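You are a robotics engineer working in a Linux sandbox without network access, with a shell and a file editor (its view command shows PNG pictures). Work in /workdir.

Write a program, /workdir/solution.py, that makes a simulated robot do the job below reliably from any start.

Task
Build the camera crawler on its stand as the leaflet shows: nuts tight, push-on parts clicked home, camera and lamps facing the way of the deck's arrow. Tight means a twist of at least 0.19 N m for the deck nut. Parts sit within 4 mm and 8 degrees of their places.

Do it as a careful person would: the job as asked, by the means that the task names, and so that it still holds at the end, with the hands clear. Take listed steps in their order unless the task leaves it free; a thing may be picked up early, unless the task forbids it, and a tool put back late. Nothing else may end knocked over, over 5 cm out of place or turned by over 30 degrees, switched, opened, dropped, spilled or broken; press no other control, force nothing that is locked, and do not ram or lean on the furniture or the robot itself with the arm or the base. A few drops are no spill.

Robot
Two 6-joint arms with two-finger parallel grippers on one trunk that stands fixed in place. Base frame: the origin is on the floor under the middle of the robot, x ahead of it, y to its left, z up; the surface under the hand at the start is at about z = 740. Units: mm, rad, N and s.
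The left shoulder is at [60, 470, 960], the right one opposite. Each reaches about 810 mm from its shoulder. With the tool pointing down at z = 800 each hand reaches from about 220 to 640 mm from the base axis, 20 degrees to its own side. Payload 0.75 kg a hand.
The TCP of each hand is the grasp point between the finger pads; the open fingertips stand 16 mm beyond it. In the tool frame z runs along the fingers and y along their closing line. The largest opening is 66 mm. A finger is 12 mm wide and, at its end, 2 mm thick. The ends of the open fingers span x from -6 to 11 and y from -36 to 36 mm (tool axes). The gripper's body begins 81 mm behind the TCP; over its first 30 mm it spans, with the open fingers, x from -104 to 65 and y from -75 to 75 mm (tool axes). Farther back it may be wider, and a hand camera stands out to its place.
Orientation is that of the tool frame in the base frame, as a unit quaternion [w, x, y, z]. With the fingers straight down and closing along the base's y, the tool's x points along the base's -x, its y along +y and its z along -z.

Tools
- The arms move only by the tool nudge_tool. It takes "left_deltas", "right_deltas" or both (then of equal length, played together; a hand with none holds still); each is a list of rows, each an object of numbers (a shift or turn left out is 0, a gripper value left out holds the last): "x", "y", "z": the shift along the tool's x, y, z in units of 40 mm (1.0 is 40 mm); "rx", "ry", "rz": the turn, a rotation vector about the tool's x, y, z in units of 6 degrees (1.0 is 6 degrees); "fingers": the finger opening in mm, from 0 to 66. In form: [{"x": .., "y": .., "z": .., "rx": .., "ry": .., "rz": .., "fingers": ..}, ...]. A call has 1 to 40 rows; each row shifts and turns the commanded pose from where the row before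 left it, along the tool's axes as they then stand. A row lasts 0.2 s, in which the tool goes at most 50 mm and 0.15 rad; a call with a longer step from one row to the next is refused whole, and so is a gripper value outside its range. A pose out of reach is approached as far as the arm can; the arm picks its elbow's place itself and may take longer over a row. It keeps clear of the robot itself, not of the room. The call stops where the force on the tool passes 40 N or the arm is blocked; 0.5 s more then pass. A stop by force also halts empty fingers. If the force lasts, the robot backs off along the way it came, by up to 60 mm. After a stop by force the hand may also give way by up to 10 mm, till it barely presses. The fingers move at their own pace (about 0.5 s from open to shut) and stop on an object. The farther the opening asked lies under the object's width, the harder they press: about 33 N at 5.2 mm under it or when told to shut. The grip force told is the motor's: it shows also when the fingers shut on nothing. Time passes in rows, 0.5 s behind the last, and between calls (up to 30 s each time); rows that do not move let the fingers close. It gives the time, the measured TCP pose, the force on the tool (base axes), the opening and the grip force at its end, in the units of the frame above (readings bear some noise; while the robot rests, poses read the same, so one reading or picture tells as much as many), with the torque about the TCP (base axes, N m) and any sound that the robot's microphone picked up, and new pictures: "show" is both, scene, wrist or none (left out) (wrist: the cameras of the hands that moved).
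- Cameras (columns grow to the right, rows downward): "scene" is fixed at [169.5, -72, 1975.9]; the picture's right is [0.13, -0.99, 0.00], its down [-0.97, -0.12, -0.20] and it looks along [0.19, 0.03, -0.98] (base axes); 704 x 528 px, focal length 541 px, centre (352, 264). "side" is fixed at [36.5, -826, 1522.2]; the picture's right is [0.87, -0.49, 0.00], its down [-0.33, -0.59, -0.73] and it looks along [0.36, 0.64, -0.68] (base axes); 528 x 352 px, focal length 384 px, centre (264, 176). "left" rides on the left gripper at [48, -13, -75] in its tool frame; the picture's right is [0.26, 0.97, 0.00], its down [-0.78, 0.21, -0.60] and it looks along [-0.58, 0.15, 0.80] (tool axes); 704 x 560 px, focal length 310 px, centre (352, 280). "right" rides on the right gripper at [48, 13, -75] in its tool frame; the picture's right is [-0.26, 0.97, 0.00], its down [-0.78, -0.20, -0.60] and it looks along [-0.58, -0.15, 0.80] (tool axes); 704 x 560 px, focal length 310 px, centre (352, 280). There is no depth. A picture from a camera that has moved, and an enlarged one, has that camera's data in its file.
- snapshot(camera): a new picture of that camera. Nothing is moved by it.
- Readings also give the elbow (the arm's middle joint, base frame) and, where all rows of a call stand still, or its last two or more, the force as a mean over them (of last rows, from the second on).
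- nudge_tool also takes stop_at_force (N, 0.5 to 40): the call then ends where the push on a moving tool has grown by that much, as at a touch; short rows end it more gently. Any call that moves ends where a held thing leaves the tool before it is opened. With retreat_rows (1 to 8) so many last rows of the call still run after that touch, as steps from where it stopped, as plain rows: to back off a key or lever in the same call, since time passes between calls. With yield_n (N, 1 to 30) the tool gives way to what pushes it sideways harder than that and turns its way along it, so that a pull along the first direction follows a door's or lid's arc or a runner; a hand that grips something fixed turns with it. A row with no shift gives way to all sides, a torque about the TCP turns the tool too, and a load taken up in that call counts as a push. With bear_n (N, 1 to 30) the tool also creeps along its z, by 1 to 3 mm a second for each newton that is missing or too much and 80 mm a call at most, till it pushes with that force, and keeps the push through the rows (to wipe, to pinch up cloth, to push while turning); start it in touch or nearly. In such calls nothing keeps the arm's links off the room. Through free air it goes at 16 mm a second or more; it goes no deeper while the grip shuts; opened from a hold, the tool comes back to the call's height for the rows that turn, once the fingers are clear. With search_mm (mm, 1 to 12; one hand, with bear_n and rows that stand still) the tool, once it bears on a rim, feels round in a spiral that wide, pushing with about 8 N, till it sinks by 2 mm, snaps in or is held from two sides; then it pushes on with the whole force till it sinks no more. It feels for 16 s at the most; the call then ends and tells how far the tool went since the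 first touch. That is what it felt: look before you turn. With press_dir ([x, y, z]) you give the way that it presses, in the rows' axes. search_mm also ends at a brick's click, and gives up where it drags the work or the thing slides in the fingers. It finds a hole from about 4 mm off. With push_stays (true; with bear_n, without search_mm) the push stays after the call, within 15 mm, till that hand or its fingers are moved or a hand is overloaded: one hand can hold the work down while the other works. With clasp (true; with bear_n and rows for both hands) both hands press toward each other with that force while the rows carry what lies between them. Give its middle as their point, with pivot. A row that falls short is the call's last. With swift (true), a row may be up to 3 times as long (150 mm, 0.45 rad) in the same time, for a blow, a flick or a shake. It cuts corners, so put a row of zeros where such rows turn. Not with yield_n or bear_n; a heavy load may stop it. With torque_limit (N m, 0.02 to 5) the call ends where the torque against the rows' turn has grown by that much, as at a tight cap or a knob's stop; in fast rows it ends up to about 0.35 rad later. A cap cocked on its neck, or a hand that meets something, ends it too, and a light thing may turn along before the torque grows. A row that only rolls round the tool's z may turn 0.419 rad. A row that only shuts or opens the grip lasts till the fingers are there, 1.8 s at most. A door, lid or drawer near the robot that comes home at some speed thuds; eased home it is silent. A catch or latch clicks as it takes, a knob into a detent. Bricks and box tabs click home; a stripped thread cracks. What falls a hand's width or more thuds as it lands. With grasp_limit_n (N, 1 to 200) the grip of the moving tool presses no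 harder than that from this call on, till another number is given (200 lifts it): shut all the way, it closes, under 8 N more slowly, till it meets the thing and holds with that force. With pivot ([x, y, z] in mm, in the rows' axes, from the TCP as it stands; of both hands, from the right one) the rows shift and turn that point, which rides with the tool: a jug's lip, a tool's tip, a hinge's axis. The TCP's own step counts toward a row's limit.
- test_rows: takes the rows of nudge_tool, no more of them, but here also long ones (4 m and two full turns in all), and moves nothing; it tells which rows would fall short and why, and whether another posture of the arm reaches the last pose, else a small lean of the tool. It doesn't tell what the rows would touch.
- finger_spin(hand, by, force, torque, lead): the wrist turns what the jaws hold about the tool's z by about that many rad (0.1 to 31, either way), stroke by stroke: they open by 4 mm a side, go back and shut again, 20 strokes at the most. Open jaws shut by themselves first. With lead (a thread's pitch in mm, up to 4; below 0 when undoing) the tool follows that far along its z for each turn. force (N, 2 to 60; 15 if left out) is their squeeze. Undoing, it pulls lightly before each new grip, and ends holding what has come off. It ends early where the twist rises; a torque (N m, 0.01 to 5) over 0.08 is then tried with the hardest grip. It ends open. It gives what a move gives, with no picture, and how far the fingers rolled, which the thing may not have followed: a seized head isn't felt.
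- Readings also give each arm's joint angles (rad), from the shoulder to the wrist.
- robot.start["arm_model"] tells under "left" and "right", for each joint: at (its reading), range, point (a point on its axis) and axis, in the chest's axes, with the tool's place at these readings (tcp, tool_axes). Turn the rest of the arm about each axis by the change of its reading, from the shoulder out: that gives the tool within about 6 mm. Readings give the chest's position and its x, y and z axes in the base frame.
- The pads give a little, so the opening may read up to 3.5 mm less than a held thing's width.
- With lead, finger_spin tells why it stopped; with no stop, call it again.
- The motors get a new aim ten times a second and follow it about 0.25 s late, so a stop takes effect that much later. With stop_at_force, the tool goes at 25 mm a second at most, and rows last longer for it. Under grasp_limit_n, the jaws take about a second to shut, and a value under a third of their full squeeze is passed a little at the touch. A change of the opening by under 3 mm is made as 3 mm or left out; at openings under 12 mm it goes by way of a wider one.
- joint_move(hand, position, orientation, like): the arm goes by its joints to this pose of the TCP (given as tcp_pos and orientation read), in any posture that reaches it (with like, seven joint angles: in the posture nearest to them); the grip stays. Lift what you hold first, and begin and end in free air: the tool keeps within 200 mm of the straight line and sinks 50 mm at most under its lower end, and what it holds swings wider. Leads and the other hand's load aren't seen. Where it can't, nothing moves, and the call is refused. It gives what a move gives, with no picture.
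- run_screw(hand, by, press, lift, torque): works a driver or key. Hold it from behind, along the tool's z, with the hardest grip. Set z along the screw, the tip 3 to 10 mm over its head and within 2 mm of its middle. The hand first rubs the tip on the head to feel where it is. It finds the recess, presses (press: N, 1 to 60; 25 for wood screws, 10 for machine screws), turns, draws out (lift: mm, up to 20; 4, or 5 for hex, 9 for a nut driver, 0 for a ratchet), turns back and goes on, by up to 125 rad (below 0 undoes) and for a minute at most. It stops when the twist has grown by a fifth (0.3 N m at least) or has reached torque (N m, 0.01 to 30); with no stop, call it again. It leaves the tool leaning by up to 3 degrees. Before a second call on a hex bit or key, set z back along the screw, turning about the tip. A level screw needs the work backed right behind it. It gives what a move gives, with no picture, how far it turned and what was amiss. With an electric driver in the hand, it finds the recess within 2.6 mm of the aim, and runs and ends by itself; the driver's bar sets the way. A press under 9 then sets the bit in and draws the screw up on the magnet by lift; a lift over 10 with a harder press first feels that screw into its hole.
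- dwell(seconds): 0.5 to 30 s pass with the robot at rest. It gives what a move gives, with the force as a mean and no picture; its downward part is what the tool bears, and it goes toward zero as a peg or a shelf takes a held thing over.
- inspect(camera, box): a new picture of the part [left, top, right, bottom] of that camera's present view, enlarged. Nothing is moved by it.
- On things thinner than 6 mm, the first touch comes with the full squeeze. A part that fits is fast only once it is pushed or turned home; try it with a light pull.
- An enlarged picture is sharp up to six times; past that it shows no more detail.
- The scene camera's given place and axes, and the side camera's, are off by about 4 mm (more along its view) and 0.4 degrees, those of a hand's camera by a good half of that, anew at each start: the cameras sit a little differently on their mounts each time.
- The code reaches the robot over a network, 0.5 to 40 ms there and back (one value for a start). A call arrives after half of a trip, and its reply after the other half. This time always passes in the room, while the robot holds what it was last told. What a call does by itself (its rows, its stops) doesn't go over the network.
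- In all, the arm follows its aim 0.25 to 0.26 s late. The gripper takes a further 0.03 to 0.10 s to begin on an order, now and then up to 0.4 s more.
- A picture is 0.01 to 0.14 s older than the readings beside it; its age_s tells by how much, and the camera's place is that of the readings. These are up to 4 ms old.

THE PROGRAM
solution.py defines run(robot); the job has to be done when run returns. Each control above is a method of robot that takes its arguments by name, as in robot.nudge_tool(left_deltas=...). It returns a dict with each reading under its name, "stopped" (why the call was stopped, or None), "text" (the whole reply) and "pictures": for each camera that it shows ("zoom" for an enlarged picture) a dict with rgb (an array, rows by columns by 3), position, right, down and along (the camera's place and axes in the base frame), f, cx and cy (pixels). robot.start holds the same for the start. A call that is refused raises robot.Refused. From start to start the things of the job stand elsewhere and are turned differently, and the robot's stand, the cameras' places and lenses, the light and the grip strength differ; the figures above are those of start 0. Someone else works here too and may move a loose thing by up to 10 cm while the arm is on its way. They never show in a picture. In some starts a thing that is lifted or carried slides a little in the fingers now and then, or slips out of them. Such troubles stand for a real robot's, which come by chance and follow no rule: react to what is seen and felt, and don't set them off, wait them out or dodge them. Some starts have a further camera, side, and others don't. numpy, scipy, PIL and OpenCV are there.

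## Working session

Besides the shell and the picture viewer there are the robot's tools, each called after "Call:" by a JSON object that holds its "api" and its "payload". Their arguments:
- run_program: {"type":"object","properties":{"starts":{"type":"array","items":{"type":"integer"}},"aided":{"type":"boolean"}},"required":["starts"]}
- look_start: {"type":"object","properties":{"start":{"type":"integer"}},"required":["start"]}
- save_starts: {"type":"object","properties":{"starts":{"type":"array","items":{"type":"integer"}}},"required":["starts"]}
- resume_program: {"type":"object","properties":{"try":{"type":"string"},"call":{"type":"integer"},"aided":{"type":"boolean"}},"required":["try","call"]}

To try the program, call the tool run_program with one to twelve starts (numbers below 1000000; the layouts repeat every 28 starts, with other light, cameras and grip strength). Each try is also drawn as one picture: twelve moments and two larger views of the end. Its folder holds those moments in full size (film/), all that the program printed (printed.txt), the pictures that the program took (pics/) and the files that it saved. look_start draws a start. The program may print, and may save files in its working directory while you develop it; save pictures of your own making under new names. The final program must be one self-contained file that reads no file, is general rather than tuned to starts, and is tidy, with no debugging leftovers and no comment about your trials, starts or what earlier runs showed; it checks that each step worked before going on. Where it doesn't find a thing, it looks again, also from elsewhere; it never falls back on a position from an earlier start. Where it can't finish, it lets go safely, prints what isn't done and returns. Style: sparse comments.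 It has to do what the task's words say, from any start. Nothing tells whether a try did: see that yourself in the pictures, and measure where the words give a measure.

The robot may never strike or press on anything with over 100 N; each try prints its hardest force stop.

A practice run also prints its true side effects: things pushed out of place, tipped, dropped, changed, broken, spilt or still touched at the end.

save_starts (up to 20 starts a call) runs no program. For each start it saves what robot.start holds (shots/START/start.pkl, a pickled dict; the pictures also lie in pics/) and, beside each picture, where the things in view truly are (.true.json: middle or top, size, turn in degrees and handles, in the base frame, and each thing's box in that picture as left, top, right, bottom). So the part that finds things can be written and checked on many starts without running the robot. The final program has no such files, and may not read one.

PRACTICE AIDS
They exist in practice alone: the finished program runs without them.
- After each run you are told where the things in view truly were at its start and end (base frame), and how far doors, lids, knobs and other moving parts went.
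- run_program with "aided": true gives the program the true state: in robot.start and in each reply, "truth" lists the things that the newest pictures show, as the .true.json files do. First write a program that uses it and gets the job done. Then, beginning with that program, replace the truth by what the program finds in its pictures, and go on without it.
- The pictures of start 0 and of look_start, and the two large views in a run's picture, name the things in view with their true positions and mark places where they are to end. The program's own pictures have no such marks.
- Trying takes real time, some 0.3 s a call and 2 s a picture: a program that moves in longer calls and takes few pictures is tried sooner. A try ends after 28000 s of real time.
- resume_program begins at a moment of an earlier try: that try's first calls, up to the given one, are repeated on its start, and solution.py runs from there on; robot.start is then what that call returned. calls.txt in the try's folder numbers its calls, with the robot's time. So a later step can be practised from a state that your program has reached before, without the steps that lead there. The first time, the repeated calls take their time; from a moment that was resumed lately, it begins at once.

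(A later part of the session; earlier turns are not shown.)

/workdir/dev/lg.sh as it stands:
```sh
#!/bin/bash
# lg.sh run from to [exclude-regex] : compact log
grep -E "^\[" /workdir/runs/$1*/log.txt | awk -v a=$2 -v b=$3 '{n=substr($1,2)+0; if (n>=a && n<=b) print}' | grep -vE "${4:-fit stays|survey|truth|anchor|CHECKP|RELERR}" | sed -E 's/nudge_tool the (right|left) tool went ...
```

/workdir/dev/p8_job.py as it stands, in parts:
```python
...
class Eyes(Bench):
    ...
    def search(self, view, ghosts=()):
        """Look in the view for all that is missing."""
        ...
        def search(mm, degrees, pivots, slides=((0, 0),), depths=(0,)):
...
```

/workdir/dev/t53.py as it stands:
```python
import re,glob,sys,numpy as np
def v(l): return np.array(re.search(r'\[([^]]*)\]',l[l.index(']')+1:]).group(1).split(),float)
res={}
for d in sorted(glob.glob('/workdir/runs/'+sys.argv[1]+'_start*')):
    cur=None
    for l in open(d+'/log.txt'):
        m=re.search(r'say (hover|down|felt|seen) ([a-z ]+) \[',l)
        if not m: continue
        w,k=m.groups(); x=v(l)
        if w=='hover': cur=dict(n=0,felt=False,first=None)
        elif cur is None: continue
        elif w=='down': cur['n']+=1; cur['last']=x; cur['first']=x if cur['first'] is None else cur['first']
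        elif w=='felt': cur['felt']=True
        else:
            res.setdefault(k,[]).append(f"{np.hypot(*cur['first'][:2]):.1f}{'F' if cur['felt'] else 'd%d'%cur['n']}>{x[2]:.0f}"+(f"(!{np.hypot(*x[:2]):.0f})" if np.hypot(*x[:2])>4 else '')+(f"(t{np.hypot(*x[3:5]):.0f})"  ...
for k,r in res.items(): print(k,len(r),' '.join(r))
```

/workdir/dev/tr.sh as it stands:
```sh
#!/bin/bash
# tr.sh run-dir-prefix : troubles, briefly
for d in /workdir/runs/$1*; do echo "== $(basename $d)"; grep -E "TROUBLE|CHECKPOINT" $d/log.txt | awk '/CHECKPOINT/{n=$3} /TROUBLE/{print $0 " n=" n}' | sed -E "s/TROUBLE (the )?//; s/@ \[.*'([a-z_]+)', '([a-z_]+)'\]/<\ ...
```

Call:
{"api": "run_program", "payload": {"starts": [1029,1030,1031,1032,1033,1034,1035], "aided": true}}

```text
start 1029: the program ran to its end; ended at 2678 s after 1521 calls; force stops 0; side effects: none; picture: runs/046_start1029/film.png
truly, at the start (base frame, mm): work stand middle [561.0, 108.0, 768.0], turned 166.0 degrees; crawler chassis middle [463.0, 599.0, 779.0], turned -158.0 degrees; drive wheel unit middle [351.0, 27.0, 768.0], turned 176.0 degrees; drive wheel unit middle [510.0, -186.0, 787.0], turned -91.0 degrees; drive wheel unit middle [518.0, -3.0, 768.0], turned 2.0 degrees; drive wheel unit middle [600.0, -187.0, 787.0], turned -91.0 degrees; battery pack middle [440.0, 381.0, 762.0], turned -93.0 degrees; crawler bumper middle [645.0, -397.0, 750.0], turned 159.0 degrees; crawler bumper middle [342.0, -228.0, 759.0], turned -126.0 degrees; crawler deck middle [581.0, 410.0, 769.0], turned -2.0 degrees; roll bar middle [498.0, -260.0, 799.0], turned -1.0 degrees; roll bar middle [497.0, -306.0, 799.0], turned -1.0 degrees; radio receiver middle [658.0, 212.0, 752.0], turned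 -79.0 degrees; mast camera middle [540.0, -406.0, 760.0], turned 174.0 degrees; deck nut middle [412.0, 161.0, 752.0], turned 137.0 degrees; deck nut middle [468.0, -363.0, 752.0], turned 142.0 degrees
truly, at the end (base frame, mm): work stand middle [424.0, 136.0, 768.0], turned -131.0 degrees; crawler chassis middle [424.0, 136.0, 816.0], turned -132.0 degrees; drive wheel unit middle [446.0, 221.0, 810.0], turned -132.0 degrees; drive wheel unit middle [402.0, 51.0, 810.0], turned 48.0 degrees; drive wheel unit middle [506.0, 166.0, 810.0], turned 48.0 degrees; drive wheel unit middle [342.0, 106.0, 810.0], turned -132.0 degrees; battery pack middle [424.0, 136.0, 813.0], turned 48.0 degrees; crawler bumper middle [499.0, 220.0, 806.0], turned 48.0 degrees; crawler bumper middle [348.0, 52.0, 806.0], turned 48.0 degrees; crawler deck middle [423.0, 136.0, 841.0], turned 48.0 degrees; roll bar middle [394.0, 163.0, 883.0], turned 48.0 degrees; roll bar middle [453.0, 109.0, 883.0], turned 48.0 degrees; radio receiver middle [368.0, 74.0, 846.0], turned 49.0 degrees; mast camera middle [426.0, 139.0, 875.0], turned 48.0 degrees; deck nut middle [457.0, 173.0, 846.0], turned 102.0 degrees; deck nut middle [391.0, 99.0, 846.0], turned 104.0 degrees
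rss 511 done 19 calls 1521 real 1798 cpu 294 filled 19

start 1030: the program ran to its end; ended at 1202 s after 772 calls; force stops 0; side effects: none; picture: runs/046_start1030/film.png
truly, at the start (base frame, mm): work stand middle [572.0, -75.0, 768.0], turned 50.0 degrees; crawler chassis middle [531.0, 436.0, 778.0], turned 84.0 degrees; drive wheel unit middle [433.0, 14.0, 768.0], turned -93.0 degrees; drive wheel unit middle [518.0, -338.0, 787.0], turned -95.0 degrees; drive wheel unit middle [615.0, -258.0, 787.0], turned -95.0 degrees; drive wheel unit middle [608.0, -346.0, 787.0], turned -95.0 degrees; battery pack middle [409.0, 215.0, 762.0], turned -91.0 degrees; crawler bumper middle [366.0, -395.0, 759.0], turned -95.0 degrees; crawler bumper middle [615.0, -577.0, 750.0], turned -28.0 degrees; crawler deck middle [546.0, 214.0, 769.0], turned -1.0 degrees; roll bar middle [499.0, -411.0, 799.0], turned -5.0 degrees; roll bar middle [495.0, -456.0, 799.0], turned -5.0 degrees; radio receiver middle [320.0, 310.0, 761.0], turned 117.0 degrees; mast camera middle [773.0, -497.0, 760.0], turned 130.0 degrees; deck nut middle [314.0, 86.0, 752.0], turned -126.0 degrees; deck nut middle [386.0, -284.0, 761.0], turned -35.0 degrees
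truly, at the end (base frame, mm): work stand middle [394.0, -57.0, 768.0], turned 119.0 degrees; crawler chassis middle [391.0, -59.0, 822.0], turned -60.0 degrees; drive wheel unit middle [417.0, 322.0, 777.0], turned -120.0 degrees; drive wheel unit middle [587.0, 22.0, 768.0], turned 59.0 degrees; drive wheel unit middle [619.0, -256.0, 787.0], turned -95.0 degrees; drive wheel unit middle [611.0, -118.0, 768.0], turned 121.0 degrees; battery pack middle [409.0, 215.0, 762.0], turned -91.0 degrees; crawler bumper middle [366.0, -395.0, 759.0], turned -95.0 degrees; crawler bumper middle [615.0, -577.0, 750.0], turned -28.0 degrees; crawler deck middle [546.0, 214.0, 769.0], turned -1.0 degrees; roll bar middle [500.0, -410.0, 799.0], turned -5.0 degrees; roll bar middle [496.0, -456.0, 799.0], turned -5.0 degrees; radio receiver middle [320.0, 310.0, 761.0], turned 117.0 degrees; mast camera middle [773.0, -497.0, 760.0], turned 130.0 degrees; deck nut middle [314.0, 86.0, 752.0], turned -126.0 degrees; deck nut middle [386.0, -284.0, 761.0], turned -35.0 degrees
^^^^^^^^^^^^^^^^^^^^^^^^^^^^^^^^^^^^^^^^^^
  File "solution.py", line 2615, in insert
    self.aim_at(arm, seat, goal)
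    ~~~~~~~~~~~^^^^^^^^^^^^^^^^^
  File "solution.py", line 2578, in aim_at
    raise Trouble("the crawler is not where it was")
<run_path>.Trouble: the crawler is not where it was

rss 416 done 1 calls 772 real 978 cpu 214 filled 1

start 1031: the program ran to its end; ended at 2541 s after 1440 calls; force stops 0; side effects: none; picture: runs/046_start1031/film.png
truly, at the start (base frame, mm): work stand middle [616.0, 167.0, 768.0], turned -8.0 degrees; crawler chassis middle [555.0, 497.0, 779.0], turned -1.0 degrees; drive wheel unit middle [567.0, -44.0, 771.0], turned -80.0 degrees; drive wheel unit middle [579.0, -189.0, 787.0], turned -90.0 degrees; drive wheel unit middle [583.0, -393.0, 768.0], turned -142.0 degrees; drive wheel unit middle [686.0, -326.0, 778.0], turned 9.0 degrees; battery pack middle [465.0, 294.0, 761.0], turned 115.0 degrees; crawler bumper middle [383.0, -272.0, 759.0], turned -58.0 degrees; crawler bumper middle [355.0, -138.0, 750.0], turned 179.0 degrees; crawler deck middle [620.0, 297.0, 764.0], turned -1.0 degrees; roll bar middle [567.0, -263.0, 799.0], turned 0.0 degrees; roll bar middle [567.0, -309.0, 799.0], turned 0.0 degrees; radio receiver middle [427.0, 18.0, 752.0], turned 57.0 degrees; mast camera middle [475.0, -406.0, 760.0], turned -152.0 degrees; deck nut middle [680.0, -234.0, 761.0], turned -57.0 degrees; deck nut middle [658.0, -66.0, 761.0], turned -28.0 degrees
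truly, at the end (base frame, mm): work stand middle [461.0, 110.0, 768.0], turned 70.0 degrees; crawler chassis middle [460.0, 110.0, 816.0], turned -110.0 degrees; drive wheel unit middle [449.0, 197.0, 810.0], turned -111.0 degrees; drive wheel unit middle [395.0, 51.0, 810.0], turned -110.0 degrees; drive wheel unit middle [526.0, 168.0, 810.0], turned 70.0 degrees; drive wheel unit middle [472.0, 22.0, 810.0], turned 69.0 degrees; battery pack middle [460.0, 109.0, 813.0], turned 70.0 degrees; crawler bumper middle [421.0, 3.0, 806.0], turned 70.0 degrees; crawler bumper middle [500.0, 216.0, 806.0], turned -110.0 degrees; crawler deck middle [460.0, 110.0, 841.0], turned 70.0 degrees; roll bar middle [497.0, 96.0, 883.0], turned -110.0 degrees; roll bar middle [422.0, 124.0, 883.0], turned -110.0 degrees; radio receiver middle [431.0, 32.0, 846.0], turned 69.0 degrees; mast camera middle [461.0, 114.0, 875.0], turned 70.0 degrees; deck nut middle [478.0, 157.0, 846.0], turned -116.0 degrees; deck nut middle [443.0, 63.0, 846.0], turned 84.0 degrees
rss 465 done 19 calls 1440 real 1667 cpu 313 filled 19

start 1032: the program ran to its end; ended at 1947 s after 1082 calls; force stops 0; side effects: none; picture: runs/046_start1032/film.png
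truly, at the start (base frame, mm): work stand middle [501.0, 151.0, 768.0], turned 179.0 degrees; crawler chassis middle [537.0, 641.0, 778.0], turned -109.0 degrees; drive wheel unit middle [536.0, 28.0, 769.0], turned -27.0 degrees; drive wheel unit middle [529.0, -139.0, 787.0], turned -90.0 degrees; drive wheel unit middle [619.0, -51.0, 787.0], turned -90.0 degrees; drive wheel unit middle [619.0, -139.0, 787.0], turned -90.0 degrees; battery pack middle [425.0, 417.0, 762.0], turned -89.0 degrees; crawler bumper middle [338.0, -384.0, 750.0], turned -165.0 degrees; crawler bumper middle [354.0, -264.0, 759.0], turned -179.0 degrees; crawler deck middle [562.0, 420.0, 769.0], turned 1.0 degrees; roll bar middle [517.0, -213.0, 799.0], turned 0.0 degrees; roll bar middle [517.0, -259.0, 799.0], turned 0.0 degrees; radio receiver middle [437.0, 254.0, 752.0], turned -139.0 degrees; mast camera middle [630.0, -296.0, 764.0], turned -101.0 degrees; deck nut middle [639.0, 32.0, 752.0], turned -160.0 degrees; deck nut middle [334.0, 58.0, 752.0], turned 170.0 degrees
truly, at the end (base frame, mm): work stand middle [410.0, 108.0, 768.0], turned -135.0 degrees; crawler chassis middle [410.0, 108.0, 816.0], turned 44.0 degrees; drive wheel unit middle [437.0, 191.0, 810.0], turned -136.0 degrees; drive wheel unit middle [383.0, 24.0, 810.0], turned 45.0 degrees; drive wheel unit middle [326.0, 82.0, 810.0], turned -136.0 degrees; drive wheel unit middle [494.0, 133.0, 810.0], turned 44.0 degrees; battery pack middle [410.0, 107.0, 813.0], turned -136.0 degrees; crawler bumper middle [490.0, 187.0, 806.0], turned 45.0 degrees; crawler bumper middle [329.0, 28.0, 806.0], turned -136.0 degrees; crawler deck middle [411.0, 108.0, 841.0], turned 44.0 degrees; roll bar middle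 [517.0, -213.0, 799.0], turned 0.0 degrees; roll bar middle [517.0, -259.0, 799.0], turned 0.0 degrees; radio receiver middle [486.0, 328.0, 752.0], turned 120.0 degrees; mast camera middle [400.0, 518.0, 769.0], turned -180.0 degrees; deck nut middle [639.0, 32.0, 752.0], turned -160.0 degrees; deck nut middle [445.0, 143.0, 846.0], turned 174.0 degrees
ile "solution.py", line 2415, in take
    route, pick, opening = self.approach(thing, plan)
                           ~~~~~~~~~~~~~^^^^^^^^^^^^^
  File "solution.py", line 2386, in approach
    raise Trouble(f"the {thing.kind.name} can't be got at")
<run_path>.Trouble: the deck nut can't be got at

rss 761 done 10 calls 1082 real 1367 cpu 322 filled 10

start 1033: the program ran to its end; ended at 1808 s after 922 calls; force stops 0; side effects: none; picture: runs/046_start1033/film.png
truly, at the start (base frame, mm): work stand middle [510.0, 143.0, 768.0], turned 23.0 degrees; crawler chassis middle [412.0, 591.0, 778.0], turned 10.0 degrees; drive wheel unit middle [479.0, -101.0, 787.0], turned -90.0 degrees; drive wheel unit middle [479.0, -189.0, 787.0], turned -90.0 degrees; drive wheel unit middle [550.0, -30.0, 768.0], turned 93.0 degrees; drive wheel unit middle [666.0, -161.0, 768.0], turned -171.0 degrees; battery pack middle [376.0, 382.0, 762.0], turned -86.0 degrees; crawler bumper middle [392.0, -395.0, 750.0], turned -12.0 degrees; crawler bumper middle [363.0, -224.0, 759.0], turned -93.0 degrees; crawler deck middle [513.0, 391.0, 769.0], turned 4.0 degrees; roll bar middle [467.0, -263.0, 799.0], turned 0.0 degrees; roll bar middle [467.0, -309.0, 799.0], turned 0.0 degrees; radio receiver middle [453.0, 275.0, 752.0], turned -82.0 degrees; mast camera middle [609.0, -305.0, 769.0], turned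 -2.0 degrees; deck nut middle [286.0, -31.0, 752.0], turned 164.0 degrees; deck nut middle [372.0, 114.0, 752.0], turned -35.0 degrees
truly, at the end (base frame, mm): work stand middle [364.0, 25.0, 768.0], turned -7.0 degrees; crawler chassis middle [364.0, 25.0, 816.0], turned -8.0 degrees; drive wheel unit middle [435.0, -27.0, 810.0], turned -8.0 degrees; drive wheel unit middle [292.0, 76.0, 810.0], turned 172.0 degrees; drive wheel unit middle [447.0, 54.0, 810.0], turned 172.0 degrees; drive wheel unit middle [281.0, -5.0, 810.0], turned -9.0 degrees; battery pack middle [364.0, 24.0, 813.0], turned -8.0 degrees; crawler bumper middle [475.0, 9.0, 806.0], turned -8.0 degrees; crawler bumper middle [252.0, 40.0, 806.0], turned -8.0 degrees; crawler deck middle [364.0, 24.0, 841.0], turned 172.0 degrees; roll bar middle [467.0, -263.0, 799.0], turned 0.0 degrees; roll bar middle [467.0, -309.0, 799.0], turned 0.0 degrees; radio receiver middle [453.0, 275.0, 752.0], turned -82.0 degrees; mast camera middle [672.0, -374.0, 760.0], turned -30.0 degrees; deck nut middle [286.0, -31.0, 752.0], turned 164.0 degrees; deck nut middle [314.0, 32.0, 846.0], turned -86.0 degrees
ile "solution.py", line 2415, in take
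    route, pick, opening = self.approach(thing, plan)
                           ~~~~~~~~~~~~~^^^^^^^^^^^^^
  File "solution.py", line 2386, in approach
    raise Trouble(f"the {thing.kind.name} can't be got at")
<run_path>.Trouble: the deck nut can't be got at

rss 831 done 10 calls 922 real 1393 cpu 417 filled 10

start 1034: the program ran to its end; ended at 2415 s after 1348 calls; force stops 0; side effects: crawler hoop on the floor; picture: runs/046_start1034/film.png
truly, at the start (base frame, mm): work stand middle [552.0, 87.0, 768.0], turned -126.0 degrees; crawler chassis middle [454.0, 556.0, 779.0], turned 81.0 degrees; drive wheel unit middle [529.0, -101.0, 787.0], turned -90.0 degrees; drive wheel unit middle [529.0, -189.0, 787.0], turned -90.0 degrees; drive wheel unit middle [720.0, -309.0, 768.0], turned -8.0 degrees; drive wheel unit middle [619.0, -189.0, 787.0], turned -90.0 degrees; battery pack middle [409.0, 364.0, 762.0], turned -93.0 degrees; crawler bumper middle [336.0, -113.0, 759.0], turned -93.0 degrees; crawler bumper middle [383.0, -311.0, 759.0], turned -90.0 degrees; crawler deck middle [546.0, 356.0, 769.0], turned -3.0 degrees; roll bar middle [517.0, -263.0, 799.0], turned 0.0 degrees; roll bar middle [517.0, -309.0, 799.0], turned 0.0 degrees; radio receiver middle [440.0, 246.0, 752.0], turned 120.0 degrees; mast camera middle [337.0, -183.0, 769.0], turned 157.0 degrees; deck nut middle [644.0, -406.0, 752.0], turned -122.0 degrees; deck nut middle [431.0, 97.0, 752.0], turned 39.0 degrees
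truly, at the end (base frame, mm): work stand middle [410.0, 99.0, 768.0], turned -124.0 degrees; crawler chassis middle [410.0, 98.0, 816.0], turned -124.0 degrees; drive wheel unit middle [420.0, 186.0, 810.0], turned -124.0 degrees; drive wheel unit middle [400.0, 11.0, 810.0], turned 56.0 degrees; drive wheel unit middle [488.0, 139.0, 810.0], turned 55.0 degrees; drive wheel unit middle [333.0, 56.0, 810.0], turned -124.0 degrees; battery pack middle [410.0, 97.0, 813.0], turned -124.0 degrees; crawler bumper middle [473.0, 191.0, 806.0], turned 57.0 degrees; crawler bumper middle [347.0, 4.0, 806.0], turned 56.0 degrees; crawler deck middle [411.0, 99.0, 841.0], turned 55.0 degrees; roll bar middle [228.0, 154.0, 28.0], turned 40.0 degrees; roll bar middle [516.0, -292.0, 799.0], turned 0.0 degrees; radio receiver middle [364.0, 30.0, 846.0], turned -126.0 degrees; mast camera middle [413.0, 102.0, 875.0], turned 55.0 degrees; deck nut middle [382.0, 57.0, 846.0], turned -111.0 degrees; deck nut middle [438.0, 139.0, 846.0], turned 20.0 degrees
ine 2837, in build
    self.advance()
    ~~~~~~~~~~~~^^
  File "solution.py", line 2778, in advance
    self.finish(waiting[0])
    ~~~~~~~~~~~^^^^^^^^^^^^
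  File "solution.py", line 2751, in finish
    raise Trouble(f"the {seat.kind.name} is not home")
<run_path>.Trouble: the roll bar is not home

rss 415 done 17 calls 1348 real 1529 cpu 242 filled 17

start 1035: the program ran to its end; ended at 1361 s after 795 calls; force stops 0; side effects: none; picture: runs/046_start1035/film.png
truly, at the start (base frame, mm): work stand middle [594.0, 156.0, 768.0], turned 87.0 degrees; crawler chassis middle [436.0, 557.0, 779.0], turned -142.0 degrees; drive wheel unit middle [452.0, 126.0, 768.0], turned 69.0 degrees; drive wheel unit middle [529.0, -189.0, 787.0], turned -90.0 degrees; drive wheel unit middle [619.0, -101.0, 787.0], turned -90.0 degrees; drive wheel unit middle [619.0, -189.0, 787.0], turned -90.0 degrees; battery pack middle [410.0, 366.0, 762.0], turned -88.0 degrees; crawler bumper middle [403.0, 24.0, 750.0], turned -114.0 degrees; crawler bumper middle [477.0, -396.0, 750.0], turned 158.0 degrees; crawler deck middle [547.0, 371.0, 769.0], turned 2.0 degrees; roll bar middle [517.0, -263.0, 799.0], turned 0.0 degrees; roll bar middle [517.0, -309.0, 799.0], turned 0.0 degrees; radio receiver middle [320.0, 53.0, 752.0], turned 87.0 degrees; mast camera middle [661.0, -343.0, 763.0], turned -38.0 degrees; deck nut middle [397.0, -236.0, 761.0], turned 174.0 degrees; deck nut middle [358.0, -375.0, 752.0], turned 27.0 degrees
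truly, at the end (base frame, mm): work stand middle [409.0, 114.0, 768.0], turned 67.0 degrees; crawler chassis middle [406.0, 117.0, 821.0], turned 69.0 degrees; drive wheel unit middle [642.0, 625.0, 768.0], turned 117.0 degrees; drive wheel unit middle [528.0, -186.0, 787.0], turned -88.0 degrees; drive wheel unit middle [619.0, -101.0, 787.0], turned -90.0 degrees; drive wheel unit middle [619.0, -189.0, 787.0], turned -90.0 degrees; battery pack middle [410.0, 366.0, 762.0], turned -88.0 degrees; crawler bumper middle [721.0, 499.0, 750.0], turned -120.0 degrees; crawler bumper middle [477.0, -396.0, 750.0], turned 158.0 degrees; crawler deck middle [547.0, 371.0, 769.0], turned 2.0 degrees; roll bar middle [517.0, -263.0, 799.0], turned 0.0 degrees; roll bar middle [517.0, -309.0, 799.0], turned 0.0 degrees; radio receiver middle [601.0, 524.0, 761.0], turned 179.0 degrees; mast camera middle [364.0, 634.0, 760.0], turned 150.0 degrees; deck nut middle [397.0, -236.0, 761.0], turned 174.0 degrees; deck nut middle [358.0, -375.0, 752.0], turned 27.0 degrees
^^^^^^^^^^^^^^^^^^^^^^^^^^^^^^^^^^^^^^^^^^
  File "solution.py", line 2615, in insert
    self.aim_at(arm, seat, goal)
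    ~~~~~~~~~~~^^^^^^^^^^^^^^^^^
  File "solution.py", line 2578, in aim_at
    raise Trouble("the crawler is not where it was")
<run_path>.Trouble: the crawler is not where it was

rss 455 done 1 calls 795 real 1054 cpu 228 filled 1
```

```bash
cd /workdir/dev; ./tr.sh 046 | cut -c1-170
```

```text
== 046_start1029
[858] deck nut is not where it was <take.approach>  n=10;[1024] receiver is askew in the fingers <fit_next.take>  n=11;
== 046_start1030
[388] wheel unit is not home <advance.finish>  n=3;[426] crawler is not where it was <insert.aim_at>  n=3;[470] crawler is not where it was <insert.aim_at>  n=3;[542] whe
== 046_start1031

== 046_start1032
[435] right arm was stopped: the held thing left the tool <follow.send>  n=2;[933] deck nut can't be got at <take.approach>  n=10;[949] deck nut can't be got at <take.app
== 046_start1033
[693] deck nut can't be got at <take.approach>  n=10;[707] deck nut is not where it was <take.approach>  n=10;[721] deck nut is not where it was <take.approach>  n=10;[74
== 046_start1034
[117] deck nut is not where it was <take.approach>  n=0;[1237] right arm was stopped: out of reach <follow.send>  n=17;[1238] right arm was stopped: out of reach <follow.
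== 046_start1035
[427] crawler is not where it was <insert.aim_at>  n=1;[471] crawler is not where it was <insert.aim_at>  n=1;[516] crawler is not where it was <insert.aim_at>  n=1;[562]
```

```bash
cd /workdir/dev; ./lg.sh 046_start1035 345 428 'reach|nudge|stays' 200 | tail -50; echo;  ./lg.sh 046_start1030 225 390 'reach|nudge|stays|down|push|anchor' 170 | grep -v "look\|held\|pinch" | head -70
```

```text
[352] hover chassis [1.4 -1.5 12.1 -0.3 0.2 0.] w55.70
[353] down chassis [0.4 0.6 7.7 0.1 -0.1 0.4] w55.70
[354] down chassis [-0.8 0.3 3.1 0.2 0.1 0.2] w55.70
[355] down chassis [0.2 -0.5 0.1 -0. 0. 0.1] w55.70
[356] held chassis 0.81 482 [-0. 0. 0. -0. -0. 0.] at [409.6 114.3 785.8] 
[356] seen chassis [0.2 -0.5 0.1 -0. 0. 0.1] w55.70
[360] CHECKPOINT 1 clock 740.2 real 676 cpu 153
[362] base stand 0.45 199 [-0.1 -0.6 0.4 -0.1 -0.1 0.1] at [409.5 114.5 740.4] 
[363] seated chassis 0.82 774 [-0.2 -0.4 -0.7 0.3 0. 0.1]
[364] truth [('stand', 409.0, 114.0, 67.0, 0, [740.0, 796.0]), ('chassis', 409.0, 114.0, 67.0, 0, [786.0, 847.0])] model [409.3 114.6 817.] 68
[364] CHECKPOINT 1 clock 745.0 real 680 cpu 154
[366] look wheel 0.65 276 [1. -0.5 -0.4 -1.6 0.2 -0.4] at [622.4 628.3 760.4] [1.5 -0.3 0. 0.]
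[375] pinch 33.30 34.00 [-0.3 -0.8 0.9 0.2 0.2 0.1]
[378] held wheel 0.47 179 [-1.2 -0.1 0.3 0.6 -1.6 0.1] at [621.7 626.2 806.6] [2.5 -0.3 0. 0.]
[379] heldfar wheel 0.58 162 [-1.9 0.4 3.2 -0.1 -0.9 -0.1] at [621.8 627.2 803.6] [2.5 -0.3 0. 0.]
[379] heldfar wheel 0.58 163 [-1.8 0.5 3.2 -0.6 -0.8 -0.2] at [621.7 627.3 803.6] [2.5 -0.3 0. 0.]
[379] heldfar wheel 0.62 183 [-2.1 1.5 3.3 -3.2 -1.5 -1.] at [621.5 628.2 803.5] [2.5 -0.3 0. 0.]
[381] held wheel 0.69 165 [-0.2 0.1 0.6 0.2 -0.1 -0.1] at [470.9 180.5 886.6] [2.5 -0.3 0. 0.]
[382] base chassis 0.77 642 [0.4 -0.1 -0.3 -0.1 0. 0.] at [409.8 114.4 785.7] 
[387] held wheel 0.72 183 [0.1 0.1 -0.2 -0. 0.1 0.1] at [462. 178.4 832.2] [2.5 -0.3 0. 0.]
[388] base chassis 0.79 450 [-0.3 0.2 -0.6 -0.1 0. 0.] at [409.5 114.6 785.4] 
[388] RELERR wheel [-0.7 -1.5 3.6] tool [1.1 -1.8 -3.3] base [-0.5 -0.7 -0.]
[392] CHECKPOINT 1 clock 789.1 real 705 cpu 160
[392] hover wheel [1.2 0. 19.1 0.3 -0.5 -0.3] w33.30
[393] down wheel [-0.9 -1.3 15.9 -0.1 -0.1 -0.1] w33.30
[394] down wheel [-0.3 -1.2 12.9 -0.2 -0. -0.] w33.30
[395] down wheel [0.3 -1.5 12.8 -0.2 -0.1 -0.1] w33.30
[396] felt wheel [1.5 -3. 12.2 -1.1 -0.9 0.6] w33.30
[397] held wheel 0.72 183 [-0.2 -0.2 0.2 0.5 0. 0.1] at [463.7 174.4 821.3] [2.5 -0.3 0. 0.]
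[397] seen wheel [1.6 -3.2 12. -1.5 -0.7 0.7] w33.30
[400] anchor [0.5 0.1 -0.4 0.3 -0.3 -0.2] [-5. -16. -8. 11. 4. -9.]
[402] held wheel 0.72 185 [-0.1 -0. 0.4 0.4 -0.1 0.2] at [469.1 176.1 873.] [2.5 -0.3 0. 0.]
[403] base chassis 0.79 573 [0. 0.6 -0.4 -0.1 -0. 0.3] at [409.5 115.2 785.6] 
[407] held wheel 0.72 186 [-0. -0. 0.1 0.2 0. 0.1] at [462. 178.8 832.2] [2.5 -0.3 0. 0.]
[408] base chassis 0.76 424 [-0.1 -0.1 -0.1 -0.1 -0. 0.] at [409.4 115.1 785.9] 
[408] RELERR wheel [-1.6 -0.9 4.4] tool [2.3 -1.6 -3.9] base [-0.4 -1.1 -0.5]
[412] CHECKPOINT 1 clock 827.6 real 727 cpu 160
[412] hover wheel [-0.4 0.1 18.7 -0.3 -0.6 -0.1] w33.30
[413] down wheel [-1.6 0.9 17.5 -0.1 -0.1 -0.2] w33.30
[414] felt wheel [2.9 -2.3 11.3 -1.6 -1.6 -0.1] w33.30
[415] held wheel 0.72 183 [0.1 -0.1 -0.3 0.2 0. -0.1] at [464.3 175.6 821.1] [2.5 -0.3 0. 0.]
[415] seen wheel [2.9 -2.4 11.6 -1.7 -1.5 0.] w33.30
[418] anchor [0.1 -0.1 -0. -0. -0.1 -0.1] [-3. -34. 3. 2. -4. -1.]
[420] held wheel 0.72 186 [-0.1 0. 0.3 0.1 -0.1 0.1] at [466.2 176.1 879.6] [2.5 -0.3 0. 0.]
[421] base chassis 0.32 599 [-1.3 1.3 0.2 -0. -0. 0.7] at [408.1 116.4 786.2] 
[423] held wheel 0.72 187 [-0. -0. 0.1 0.1 -0. 0.1] at [464.1 177.9 899.2] [2.5 -0.3 0. 0.]
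[424] base chassis 0.30 670 [-1.3 1.2 0.2 -0.1 0. 0.9] at [408. 116.3 786.2] 
[426] held wheel 0.69 188 [-0. -0. -0.1 0.1 -0. -0.] at [477.5 154.6 903.8] [2.5 -0.3 0. 0.]
[427] base chassis 0.31 756 [-1.5 0.6 0.3 -0. -0. -0.1] at [407.9 115.7 786.3] 
[427] TROUBLE the crawler is not where it was 

[226] base stand 0.00 0 [0. 0. 0. 0. 0. 0.] at [392.1 -57.2 740.] 
[226] RELERR chassis [0.7 -0.4 0.5] tool [-0.8 0.4 -0.2] base [1.9 0.2 -0.1]
[230] CHECKPOINT 0 clock 488.8 real 533 cpu 129
[230] hover chassis [0.5 1.3 12.7 -0.3 0.6 -0.4] w55.80
[235] seen chassis [-0.4 0.6 0.2 0.1 -0.1 -0.1] w55.80
[239] CHECKPOINT 1 clock 499.3 real 538 cpu 129
[241] base stand 0.49 170 [-1.2 -0.8 -0.2 -0.1 0.1 0.] at [390.9 -58. 739.8] 
[242] seated chassis 0.81 781 [-0.4 0.9 -0. 0. -0.1 -0.1]
[243] truth [('stand', 394.0, -57.0, 119.0, 0, [740.0, 796.0]), ('chassis', 394.0, -57.0, -61.0, 0, [786.0, 847.0])] model [391.1 -58. 816.4] -60
[243] CHECKPOINT 1 clock 502.2 real 542 cpu 130
[259] base chassis 0.81 338 [1.4 0.5 0.1 0. 0.1 -0.1] at [392.4 -57.5 786.1] 
[264] base chassis 0.82 281 [-0. -0.1 -0. -0.2 0. -0.4] at [392.4 -57.6 786.] 
[264] RELERR wheel [1.3 1.8 -1.8] tool [-1.9 0.9 1.8] base [1.6 0.4 -0.6]
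[268] CHECKPOINT 1 clock 541.8 real 563 cpu 133
[268] hover wheel [0.4 -0. 19.8 -0.2 0.3 0.] w33.30
[271] felt wheel [-2.2 -2.4 2.4 1.4 -0.7 0.2] w33.30
[272] seen wheel [-2.2 -2.5 2.4 1.2 -0.6 0.2] w33.30
[277] CHECKPOINT 2 clock 559.1 real 575 cpu 134
[279] base chassis 0.81 661 [0.1 -1.2 -0. 0. 0.1 0.2] at [392.5 -58.8 786.] 
[280] seated wheel 0.51 252 [-0.2 -0.4 -1.1 -0.8 -0.4 -0.2]
[281] truth [('stand', 394.0, -57.0, 119.0, 0, [740.0, 796.0]), ('chassis', 394.0, -58.0, -61.0, 0, [786.0, 847.0]), ('unit', 321.0, -10.0, -61.0, 0, [772.0, 848.0])] mod
[281] CHECKPOINT 2 clock 562.5 real 580 cpu 135
[296] base chassis 0.76 424 [-0.2 -0. -0.1 0. 0.1 0.1] at [392.3 -58.8 785.9] 
[301] base chassis 0.77 298 [-0.2 -0.1 0. 0. 0.1 0.1] at [392.1 -58.9 786.] 
[301] RELERR wheel [-1. -0. 2.] tool [0.8 0.5 -2.] base [1.9 0.9 -0.7]
[305] CHECKPOINT 2 clock 602.1 real 600 cpu 137
[305] hover wheel [-0.4 -0.2 19.9 0.1 -0.1 0.2] w33.30
[308] felt wheel [5.5 3.6 8.1 0.8 -1.7 0.5] w33.30
[309] seen wheel [5.7 3.7 8. 1. -1.9 0.6] w33.30
[315] base chassis 0.33 406 [-4.5 -3.2 -0. -0. 0. -0.4] at [387.5 -62.1 786.] 
[318] base chassis 0.37 436 [-4.8 -2.9 -0.1 -0.1 -0. -0.4] at [387.3 -61.8 785.9] 
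[321] base chassis 0.46 237 [-5.6 -2.7 -0.5 -0.1 0. -1.2] at [386.5 -61.6 785.5] 
[327] base chassis 0.37 301 [1.1 1.8 0. 0. 0. 0.3] at [387.6 -59.8 786.] 
[327] RELERR wheel [-2.7 -1.9 -4.6] tool [3.3 -0.3 4.5] base [3.5 2.5 5.8]
[330] CHECKPOINT 2 clock 646.0 real 630 cpu 140
[330] hover wheel [0.1 -0.2 19.5 -0.1 0.1 0.1] w33.30
[334] seen wheel [1.5 1. 9.5 0.4 -0.5 -0.1] w33.30
[338] CHECKPOINT 3 clock 655.2 real 635 cpu 141
[340] base chassis 0.23 606 [1. -0.4 -0.2 -0.1 0. 0.] at [387.5 -62. 785.8] 
[341] seated wheel 0.55 254 [-1. 0.6 9.8 1.1 -0.5 1.2]
[342] truth [('stand', 394.0, -57.0, 119.0, 0, [740.0, 796.0]), ('chassis', 390.0, -59.0, -62.0, 12, [781.0, 862.0]), ('unit', 462.0, -109.0, 118.0, 3, [780.0, 860.0])] m
[351] pat 10.35
[354] CHECKPOINT 3 clock 680.5 real 648 cpu 143
[356] base chassis 0.34 366 [-2.1 -3.2 -0. 0. 0. 5.7] at [384.4 -64.8 786.] 
[357] seated wheel 0.61 245 [0.2 2.1 8.6 1.8 -0.7 -0.3]
[358] truth [('stand', 394.0, -57.0, 119.0, 0, [740.0, 796.0]), ('chassis', 391.0, -59.0, -61.0, 12, [782.0, 862.0]), ('unit', 462.0, -108.0, 119.0, 3, [780.0, 860.0])] m
[365] pat 10.47
[368] CHECKPOINT 3 clock 701.6 real 658 cpu 144
[370] base chassis 0.26 402 [0.6 1.4 0.5 -0. -0. 0.1] at [387.1 -60.2 786.5] 
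[371] seated wheel 0.58 256 [-1. 1.6 10.2 -0.4 -0.3 0.7]
[372] truth [('stand', 394.0, -57.0, 119.0, 0, [740.0, 796.0]), ('chassis', 391.0, -59.0, -61.0, 12, [782.0, 862.0]), ('unit', 463.0, -108.0, 119.0, 4, [780.0, 861.0])] m
[378] pat 10.56
[381] CHECKPOINT 3 clock 718.2 real 666 cpu 146
[383] base chassis 0.18 309 [-2.5 2.3 0.3 -0. -0.1 0.1] at [384. -59.3 786.3] 
[384] seated wheel 0.50 225 [-0.8 0.5 11.3 -0.3 0.8 1.1]
[384] seated wheel 0.57 234 [-3.8 4. 8.1 2.9 -1. 0.1]
[384] agreement 0.51 [-0.8 0.5 11.3 -0.3 0.8 1.1]
[386] base chassis 0.34 315 [0.5 1.3 0.1 -0.1 -0. -0.2] at [387. -60.2 786.1] 
[387] seated wheel 0.63 225 [-1.4 1.6 11.1 2.1 0.1 0.6]
[388] truth [('stand', 394.0, -57.0, 119.0, 0, [740.0, 796.0]), ('chassis', 391.0, -59.0, -61.0, 12, [782.0, 862.0]), ('unit', 463.0, -108.0, 119.0, 4, [780.0, 861.0])] m
[388] TROUBLE the wheel is not home 
```

```bash
cd /workdir/dev; python3 t53.py '04[056]' 2>&1 | tail -40 | cut -c1-200; sed -n 1,58p p4_parts.py
```

```text
chassis 23 0.7d2>1 0.3d2>1 1.1F>1 0.3d2>1 1.9d3>1 0.4d2>0 1.2d3>2 1.1d2>1 3.5F>11(!5) 1.5d1>2 0.8F>0 1.3d3>0 1.6d3>0 1.1d3>1 3.3F>9(!9) 3.1F>0 3.5F>4(!9) 1.9d4>0 0.9d2>1 0.8d3>0 0.3d2>1 1.2d2>0 0.7d3>
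wheel unit 87 1.4d3>0 0.5F>2 0.2d4>1 2.0F>1 2.2F>1 1.6F>-0 1.0F>15(!6)(t10) 1.6F>3 1.9d4>11(!7)(t6) 1.1d2>8 1.2F>8 0.4d3>2 1.6F>1 2.8F>15 0.7d4>-0 0.6d4>-1 2.4F>13(!10) 1.0d4>-1 1.1F>0 0.1F>3 1.5F>1 0
battery 17 1.5F>1 0.5d3>1 0.4d3>0 0.9d3>0 0.1d3>2 0.4d3>1 0.7F>12(!6) 0.8d4>0 0.6d3>1 0.5d3>1 1.7d4>0 0.9d2>2 0.7d3>2 0.3d4>0 1.0d3>1 0.2d3>1 1.3F>0
bumper 37 0.5d2>9 0.1d30>17 0.5d2>9 2.2d8>12 2.7d7>13(t9) 5.1d27>16(!11) 1.2d2>10 1.0d2>12 0.4d9>11 0.4d2>9 0.1d2>12 0.4d2>11 1.3d31>18 0.8d3>11 0.7d2>17(!21)(t32) 0.4d3>10 2.3d10>12 0.9d2>8 1.4d11>9 
deck 16 0.9F>14 1.2d4>-0 0.5d4>1 1.1d5>0 2.6F>0 1.3d6>1 0.6d5>0 0.8d3>1 1.1d4>0 0.7d5>1 0.9F>0 2.0F>0 0.9d5>1 2.6F>-0 0.8d4>8 4.1F>-0
deck nut 33 0.7d3>7 1.3d3>6 0.8d3>6 0.3d4>6 0.6d3>6 0.6d4>6 2.8F>3(!9) 2.6F>-4(!18) 1.5d2>6 1.4F>4 0.9F>12 2.2F>12 3.2F>18 1.1d3>5 0.4d3>7 0.1d3>8 0.6d3>6 2.2d9>4 0.5d3>6 0.1d3>6 0.6d3>5 2.2d7>6 2.5d6
receiver 18 0.6F>2 0.2F>1 1.2F>1 0.7F>2 2.2F>3 2.6F>3 1.1F>2 0.4F>1 0.8F>1(t8) 0.9F>2 0.3F>-0(t11) 2.7F>3(t7) 0.4d2>3 2.8F>3 0.6F>2(t8) 0.4F>2 0.1F>1 0.5F>1
mast camera 11 1.2d6>1 1.6F>1 0.7d5>2 1.4d8>2 0.5d4>1 2.0F>2 2.7F>2 0.5d3>2 0.4d5>1 1.0d6>2 1.1d4>2
lamp 30 0.6F>1 0.8F>2 0.7F>-0 1.7F>1 0.4d2>2 0.9F>-0(t7) 0.5F>1 1.0F>-0 0.1d3>3 0.5d3>3 2.4F>11(!6) 1.1d3>1 1.6F>-0 0.5d3>0 1.2d3>6(t7) 1.3d5>3 0.7d3>1 1.3F>1(!9)(t14) 4.0F>3(!12)(t6) 2.5F>12(!6)(t8) 
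antenna 28 0.6d4>2 0.4d3>1 1.6F>-0 1.6F>2 1.7F>-0 0.7F>0 0.3d3>1 1.2F>-1 3.6F>11(t14) 4.5F>11(!5)(t15) 4.5F>9(!7)(t16) 2.2F>6(t20) 1.6F>-0(!4)(t8) 0.9d3>2 1.4F>11(!5) 0.8F>-0 0.5F>1 0.9F>1 1.0d4>1 4.0
roll bar 32 0.3d3>2 1.2d2>-0 0.2d9>2 1.5d2>3(!8) 1.9d4>4 3.8d5>2 1.7d2>0 1.6d3>-0 0.3d4>2 1.1d3>1 1.0d2>0 1.5d3>1 3.9d4>3 2.6d8>1(!5) 4.3d23>11(!18)(t10) 1.0d3>4(!21)(t10) 2.7d2>6(!27)(t16) 2.4d4>3(!3


# ---------------------------------------------------------------- the kit

BOTH = (-1, 1)
PAD = np.array([3.6, 0.0, 9.0])
TIP = np.array([3.6, 0.0, 16.5])


def pin(x, y, zs, radius, tip):
    return [rod((x, y, zs[0]), (x, y, zs[1] - 1.5), radius, METAL, False), peg(x, y, (zs[1] - 0.9, zs[1]), tip, METAL)]


def bevelled(x, y, z, bevel, paint):
    return hull([(i * (x - b), j * (y - b), k * (z - bevel + b)) for i, j, k in itertools.product(BOTH, repeat=3)
                 for b in (0, bevel)], paint)


def stand_solids():
    solids = [box((-85, 85), (-48, 48), (0, 12), MOSS, 2), box((-55, 55), (-36, 36), (12, 46), MOSS)]
    for i, j in itertools.product(BOTH, BOTH):
        levels = ((46, 55, 28.8), (52.4, 55, 28.8), (56, 53.5, 31))
        solids.append(hull([(i * x, j * y, z) for z, end, face in levels for x in (34, end) for y in (face, 36)], MOSS))
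    return solids


def chassis_solids():
    solids, wall = [box((-35.7, 35.7), (-18.2, 18.2), (0, 14), SLATE)], (0, 26)
    for i in BOTH:
        solids += [box((-35.7, 35.7), (i * 18.2, i * 28), wall, SLATE), box((i * 35.7, i * 56), (-28, 28), wall, SLATE),
                   box((i * 56, i * 60.4), (-49.5, 49.5), wall, SLATE), box((i * 95.6, i * 100), (-49.5, 49.5), wall, SLATE),
                   box((i * 60.4, i * 95.6), (-4.4, 4.4), wall, SLATE), box((i * 100, i * 125), (-26, 26), (0, 10), SLATE),
                   peg(i * 50, 0, (26, 43.8), 7.4, METAL), *pin(i * 50, 0, (43.8, 61.3), 3, 1.9)]
        for j in BOTH:
            side = (j * 45.6, j * 49.5)
            solids += [box((i * 60.4, i * 95.6), (j * 4.4, j * 45.6), (0, 10), SLATE),
                       box((i * 60.4, i * 73.4), side, wall, SLATE), box((i * 82.6, i * 95.6), side, wall, SLATE),
                       box((i * 73.4, i * 82.6), side, (0, 17.2), SLATE), *pin(i * 113, j * 16, (10, 25.5), 2.9, 2)]
    return solids


def deck_solids():
    solids = [box((-100, 100), (-48, 48), (0, 4), ORANGE), *walls(0, 0, (9.4, 9.4), 5.9, (4, 22), ORANGE),
              *walls(-83, 0, (12.4, 20.4), 2.4, (4, 10), ORANGE),
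              hull([(x, y, z) for x, y in ((72, 9.4), (72, -9.4), (97.3, 0)) for z in (3, 4.1)], WHITE)]
    for i in BOTH:
        solids += [peg(i * 50, 0, (3.5, 4.05), 3.7, BLACK), *pin(-86, i * 38, (4, 15.4), 2.4, 1.2),
                   *pin(38, i * 40, (4, 15.1), 2.9, 1.5), *pin(-38, i * 40, (4, 15.1), 2.9, 1.5),
                   hull([(82 + a * h, i * 30 + b * h, z) for h, z in ((3.7, 4), (3.7, 13.7), (2.6, 15))
                         for a in BOTH for b in BOTH], BLACK)]
    return solids


def bar_solids():
    half = [(38, 0, 14)] + [(21 + 17 * np.cos(a), 0, 75 + 17 * np.sin(a)) for a in np.linspace(0, np.pi / 2, 4)]
    path = half + [(-x, y, z) for x, y, z in half[::-1]]
    return [peg(i * 38, 0, (0, 14), 6.9, BLACK) for i in BOTH] + [rod(a, b, 5, METAL, False) for a, b in zip(path, path[1:])]
```

```bash
cd /workdir/dev; python3 t53.py '04[056]' 2>&1 | grep "^wheel\|^bumper\|^antenna\|^lamp" | fold -w 220; grep -h "RELERR wheel" ../runs/04[056]*/log.txt | python3 -c "
import sys,re,numpy as np
a=np.array([[float(x) for x in re.search(r'unit \[(.*?)\]',l).group(1).split()] for l in sys.stdin]); print(len(a),a.mean(0),a.std(0),np.percentile(np.hypot(a[:,0],a[:,1]),[50,75,90,97]),np.percentile(abs(a[:,2]),[50,75,90,97]))"; sed -n '/def make_seats/,/^class Bench/p;/^class Seat/,/^def /p' p7_plan.py | head -70
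```

```text
wheel unit 87 1.4d3>0 0.5F>2 0.2d4>1 2.0F>1 2.2F>1 1.6F>-0 1.0F>15(!6)(t10) 1.6F>3 1.9d4>11(!7)(t6) 1.1d2>8 1.2F>8 0.4d3>2 1.6F>1 2.8F>15 0.7d4>-0 0.6d4>-1 2.4F>13(!10) 1.0d4>-1 1.1F>0 0.1F>3 1.5F>1 0.9d4>2 3.3F>16 1.9d6
>2 0.5F>-0 1.0F>2 0.9d5>2 2.0F>10(!6) 1.7F>9 0.8F>-2 0.6d4>1 0.7F>1 0.9d5>2 2.5F>15 2.6F>1 2.6F>0 2.2F>10(!9) 1.5d5>7 1.1d5>2 1.0d3>2 0.8F>2 0.7F>0 0.8F>-3 0.5F>-1 1.2d5>-0 0.8F>1 0.9F>2 2.3F>-0 0.5F>10 2.6F>17 1.2F>1 3.
3F>1 0.7F>3 1.8F>-1 1.3F>-1 0.9F>1 1.9F>2 1.6d5>-0 2.4F>0 0.6d3>11 1.2F>0 1.4F>0 0.9d5>0 1.6F>14(!8) 0.4F>2 1.6F>8(t12) 0.6F>2 1.6F>8(!7) 0.5d3>10 2.4F>0(!4) 0.3d5>1 0.7d3>11 1.2d5>-2(t9) 0.3F>2 0.3F>0 0.9d4>9 1.1F>8(t11
) 0.8d3>1 2.0d4>1 2.2F>-1 0.5d5>1 2.5F>1 1.4d2>1 1.9F>2 1.1F>1 1.6F>12 1.8F>12
bumper 37 0.5d2>9 0.1d30>17 0.5d2>9 2.2d8>12 2.7d7>13(t9) 5.1d27>16(!11) 1.2d2>10 1.0d2>12 0.4d9>11 0.4d2>9 0.1d2>12 0.4d2>11 1.3d31>18 0.8d3>11 0.7d2>17(!21)(t32) 0.4d3>10 2.3d10>12 0.9d2>8 1.4d11>9 3.0d10>11 1.4d5>12 1
.8d6>10 1.1d3>11 0.6d2>11 1.1d4>11 1.3d3>8 1.5d13>12 0.3d4>10 0.5d2>11 1.4d2>9 1.1d2>12 1.1d8>11 1.1d3>12 1.1d2>8 0.9d3>11 1.2d2>10 0.4d2>12
lamp 30 0.6F>1 0.8F>2 0.7F>-0 1.7F>1 0.4d2>2 0.9F>-0(t7) 0.5F>1 1.0F>-0 0.1d3>3 0.5d3>3 2.4F>11(!6) 1.1d3>1 1.6F>-0 0.5d3>0 1.2d3>6(t7) 1.3d5>3 0.7d3>1 1.3F>1(!9)(t14) 4.0F>3(!12)(t6) 2.5F>12(!6)(t8) 1.0F>13(!6)(t9) 4.8F
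>12(!10)(t8) 2.1F>12(!8)(t8) 1.9F>0 0.8F>-0 0.3F>-0 1.3F>-0 0.4d3>2 0.2d4>1 0.5d3>1
antenna 28 0.6d4>2 0.4d3>1 1.6F>-0 1.6F>2 1.7F>-0 0.7F>0 0.3d3>1 1.2F>-1 3.6F>11(t14) 4.5F>11(!5)(t15) 4.5F>9(!7)(t16) 2.2F>6(t20) 1.6F>-0(!4)(t8) 0.9d3>2 1.4F>11(!5) 0.8F>-0 0.5F>1 0.9F>1 1.0d4>1 4.0F>10(!4)(t17) 0.3d3>
2 1.1F>2 3.2F>10(!5)(t7) 0.5d4>1 2.1d4>2 2.2d6>1 0.6d2>6 0.6d2>1
87 [0.21494253 0.05402299 1.0091954 ] [1.96524566 2.0790584  2.37678582] [1.30384048 1.6658     2.47064984 3.97459216] [0.9   1.9   3.64  4.768]
class Seat(Thing):
    """A part in its place on the crawler; depth is how far it goes into what takes it."""

    def __init__(self, step, kind, base, place, depth):
        super().__init__(kind, base.T @ place)
        self.on_stand = place if base.on_stand is None else base.on_stand @ place
        self.step, self.base, self.depth = step, base, depth
        self.push_on, self.filled, self.threaded, self.fast, self.done = 6 < step < 10, False, False, False, False

    @property
    def entry(self):
        return self.T @ shift(z=HELD_ABOVE.get(self.kind, 0))


def seats_on(stand):
```

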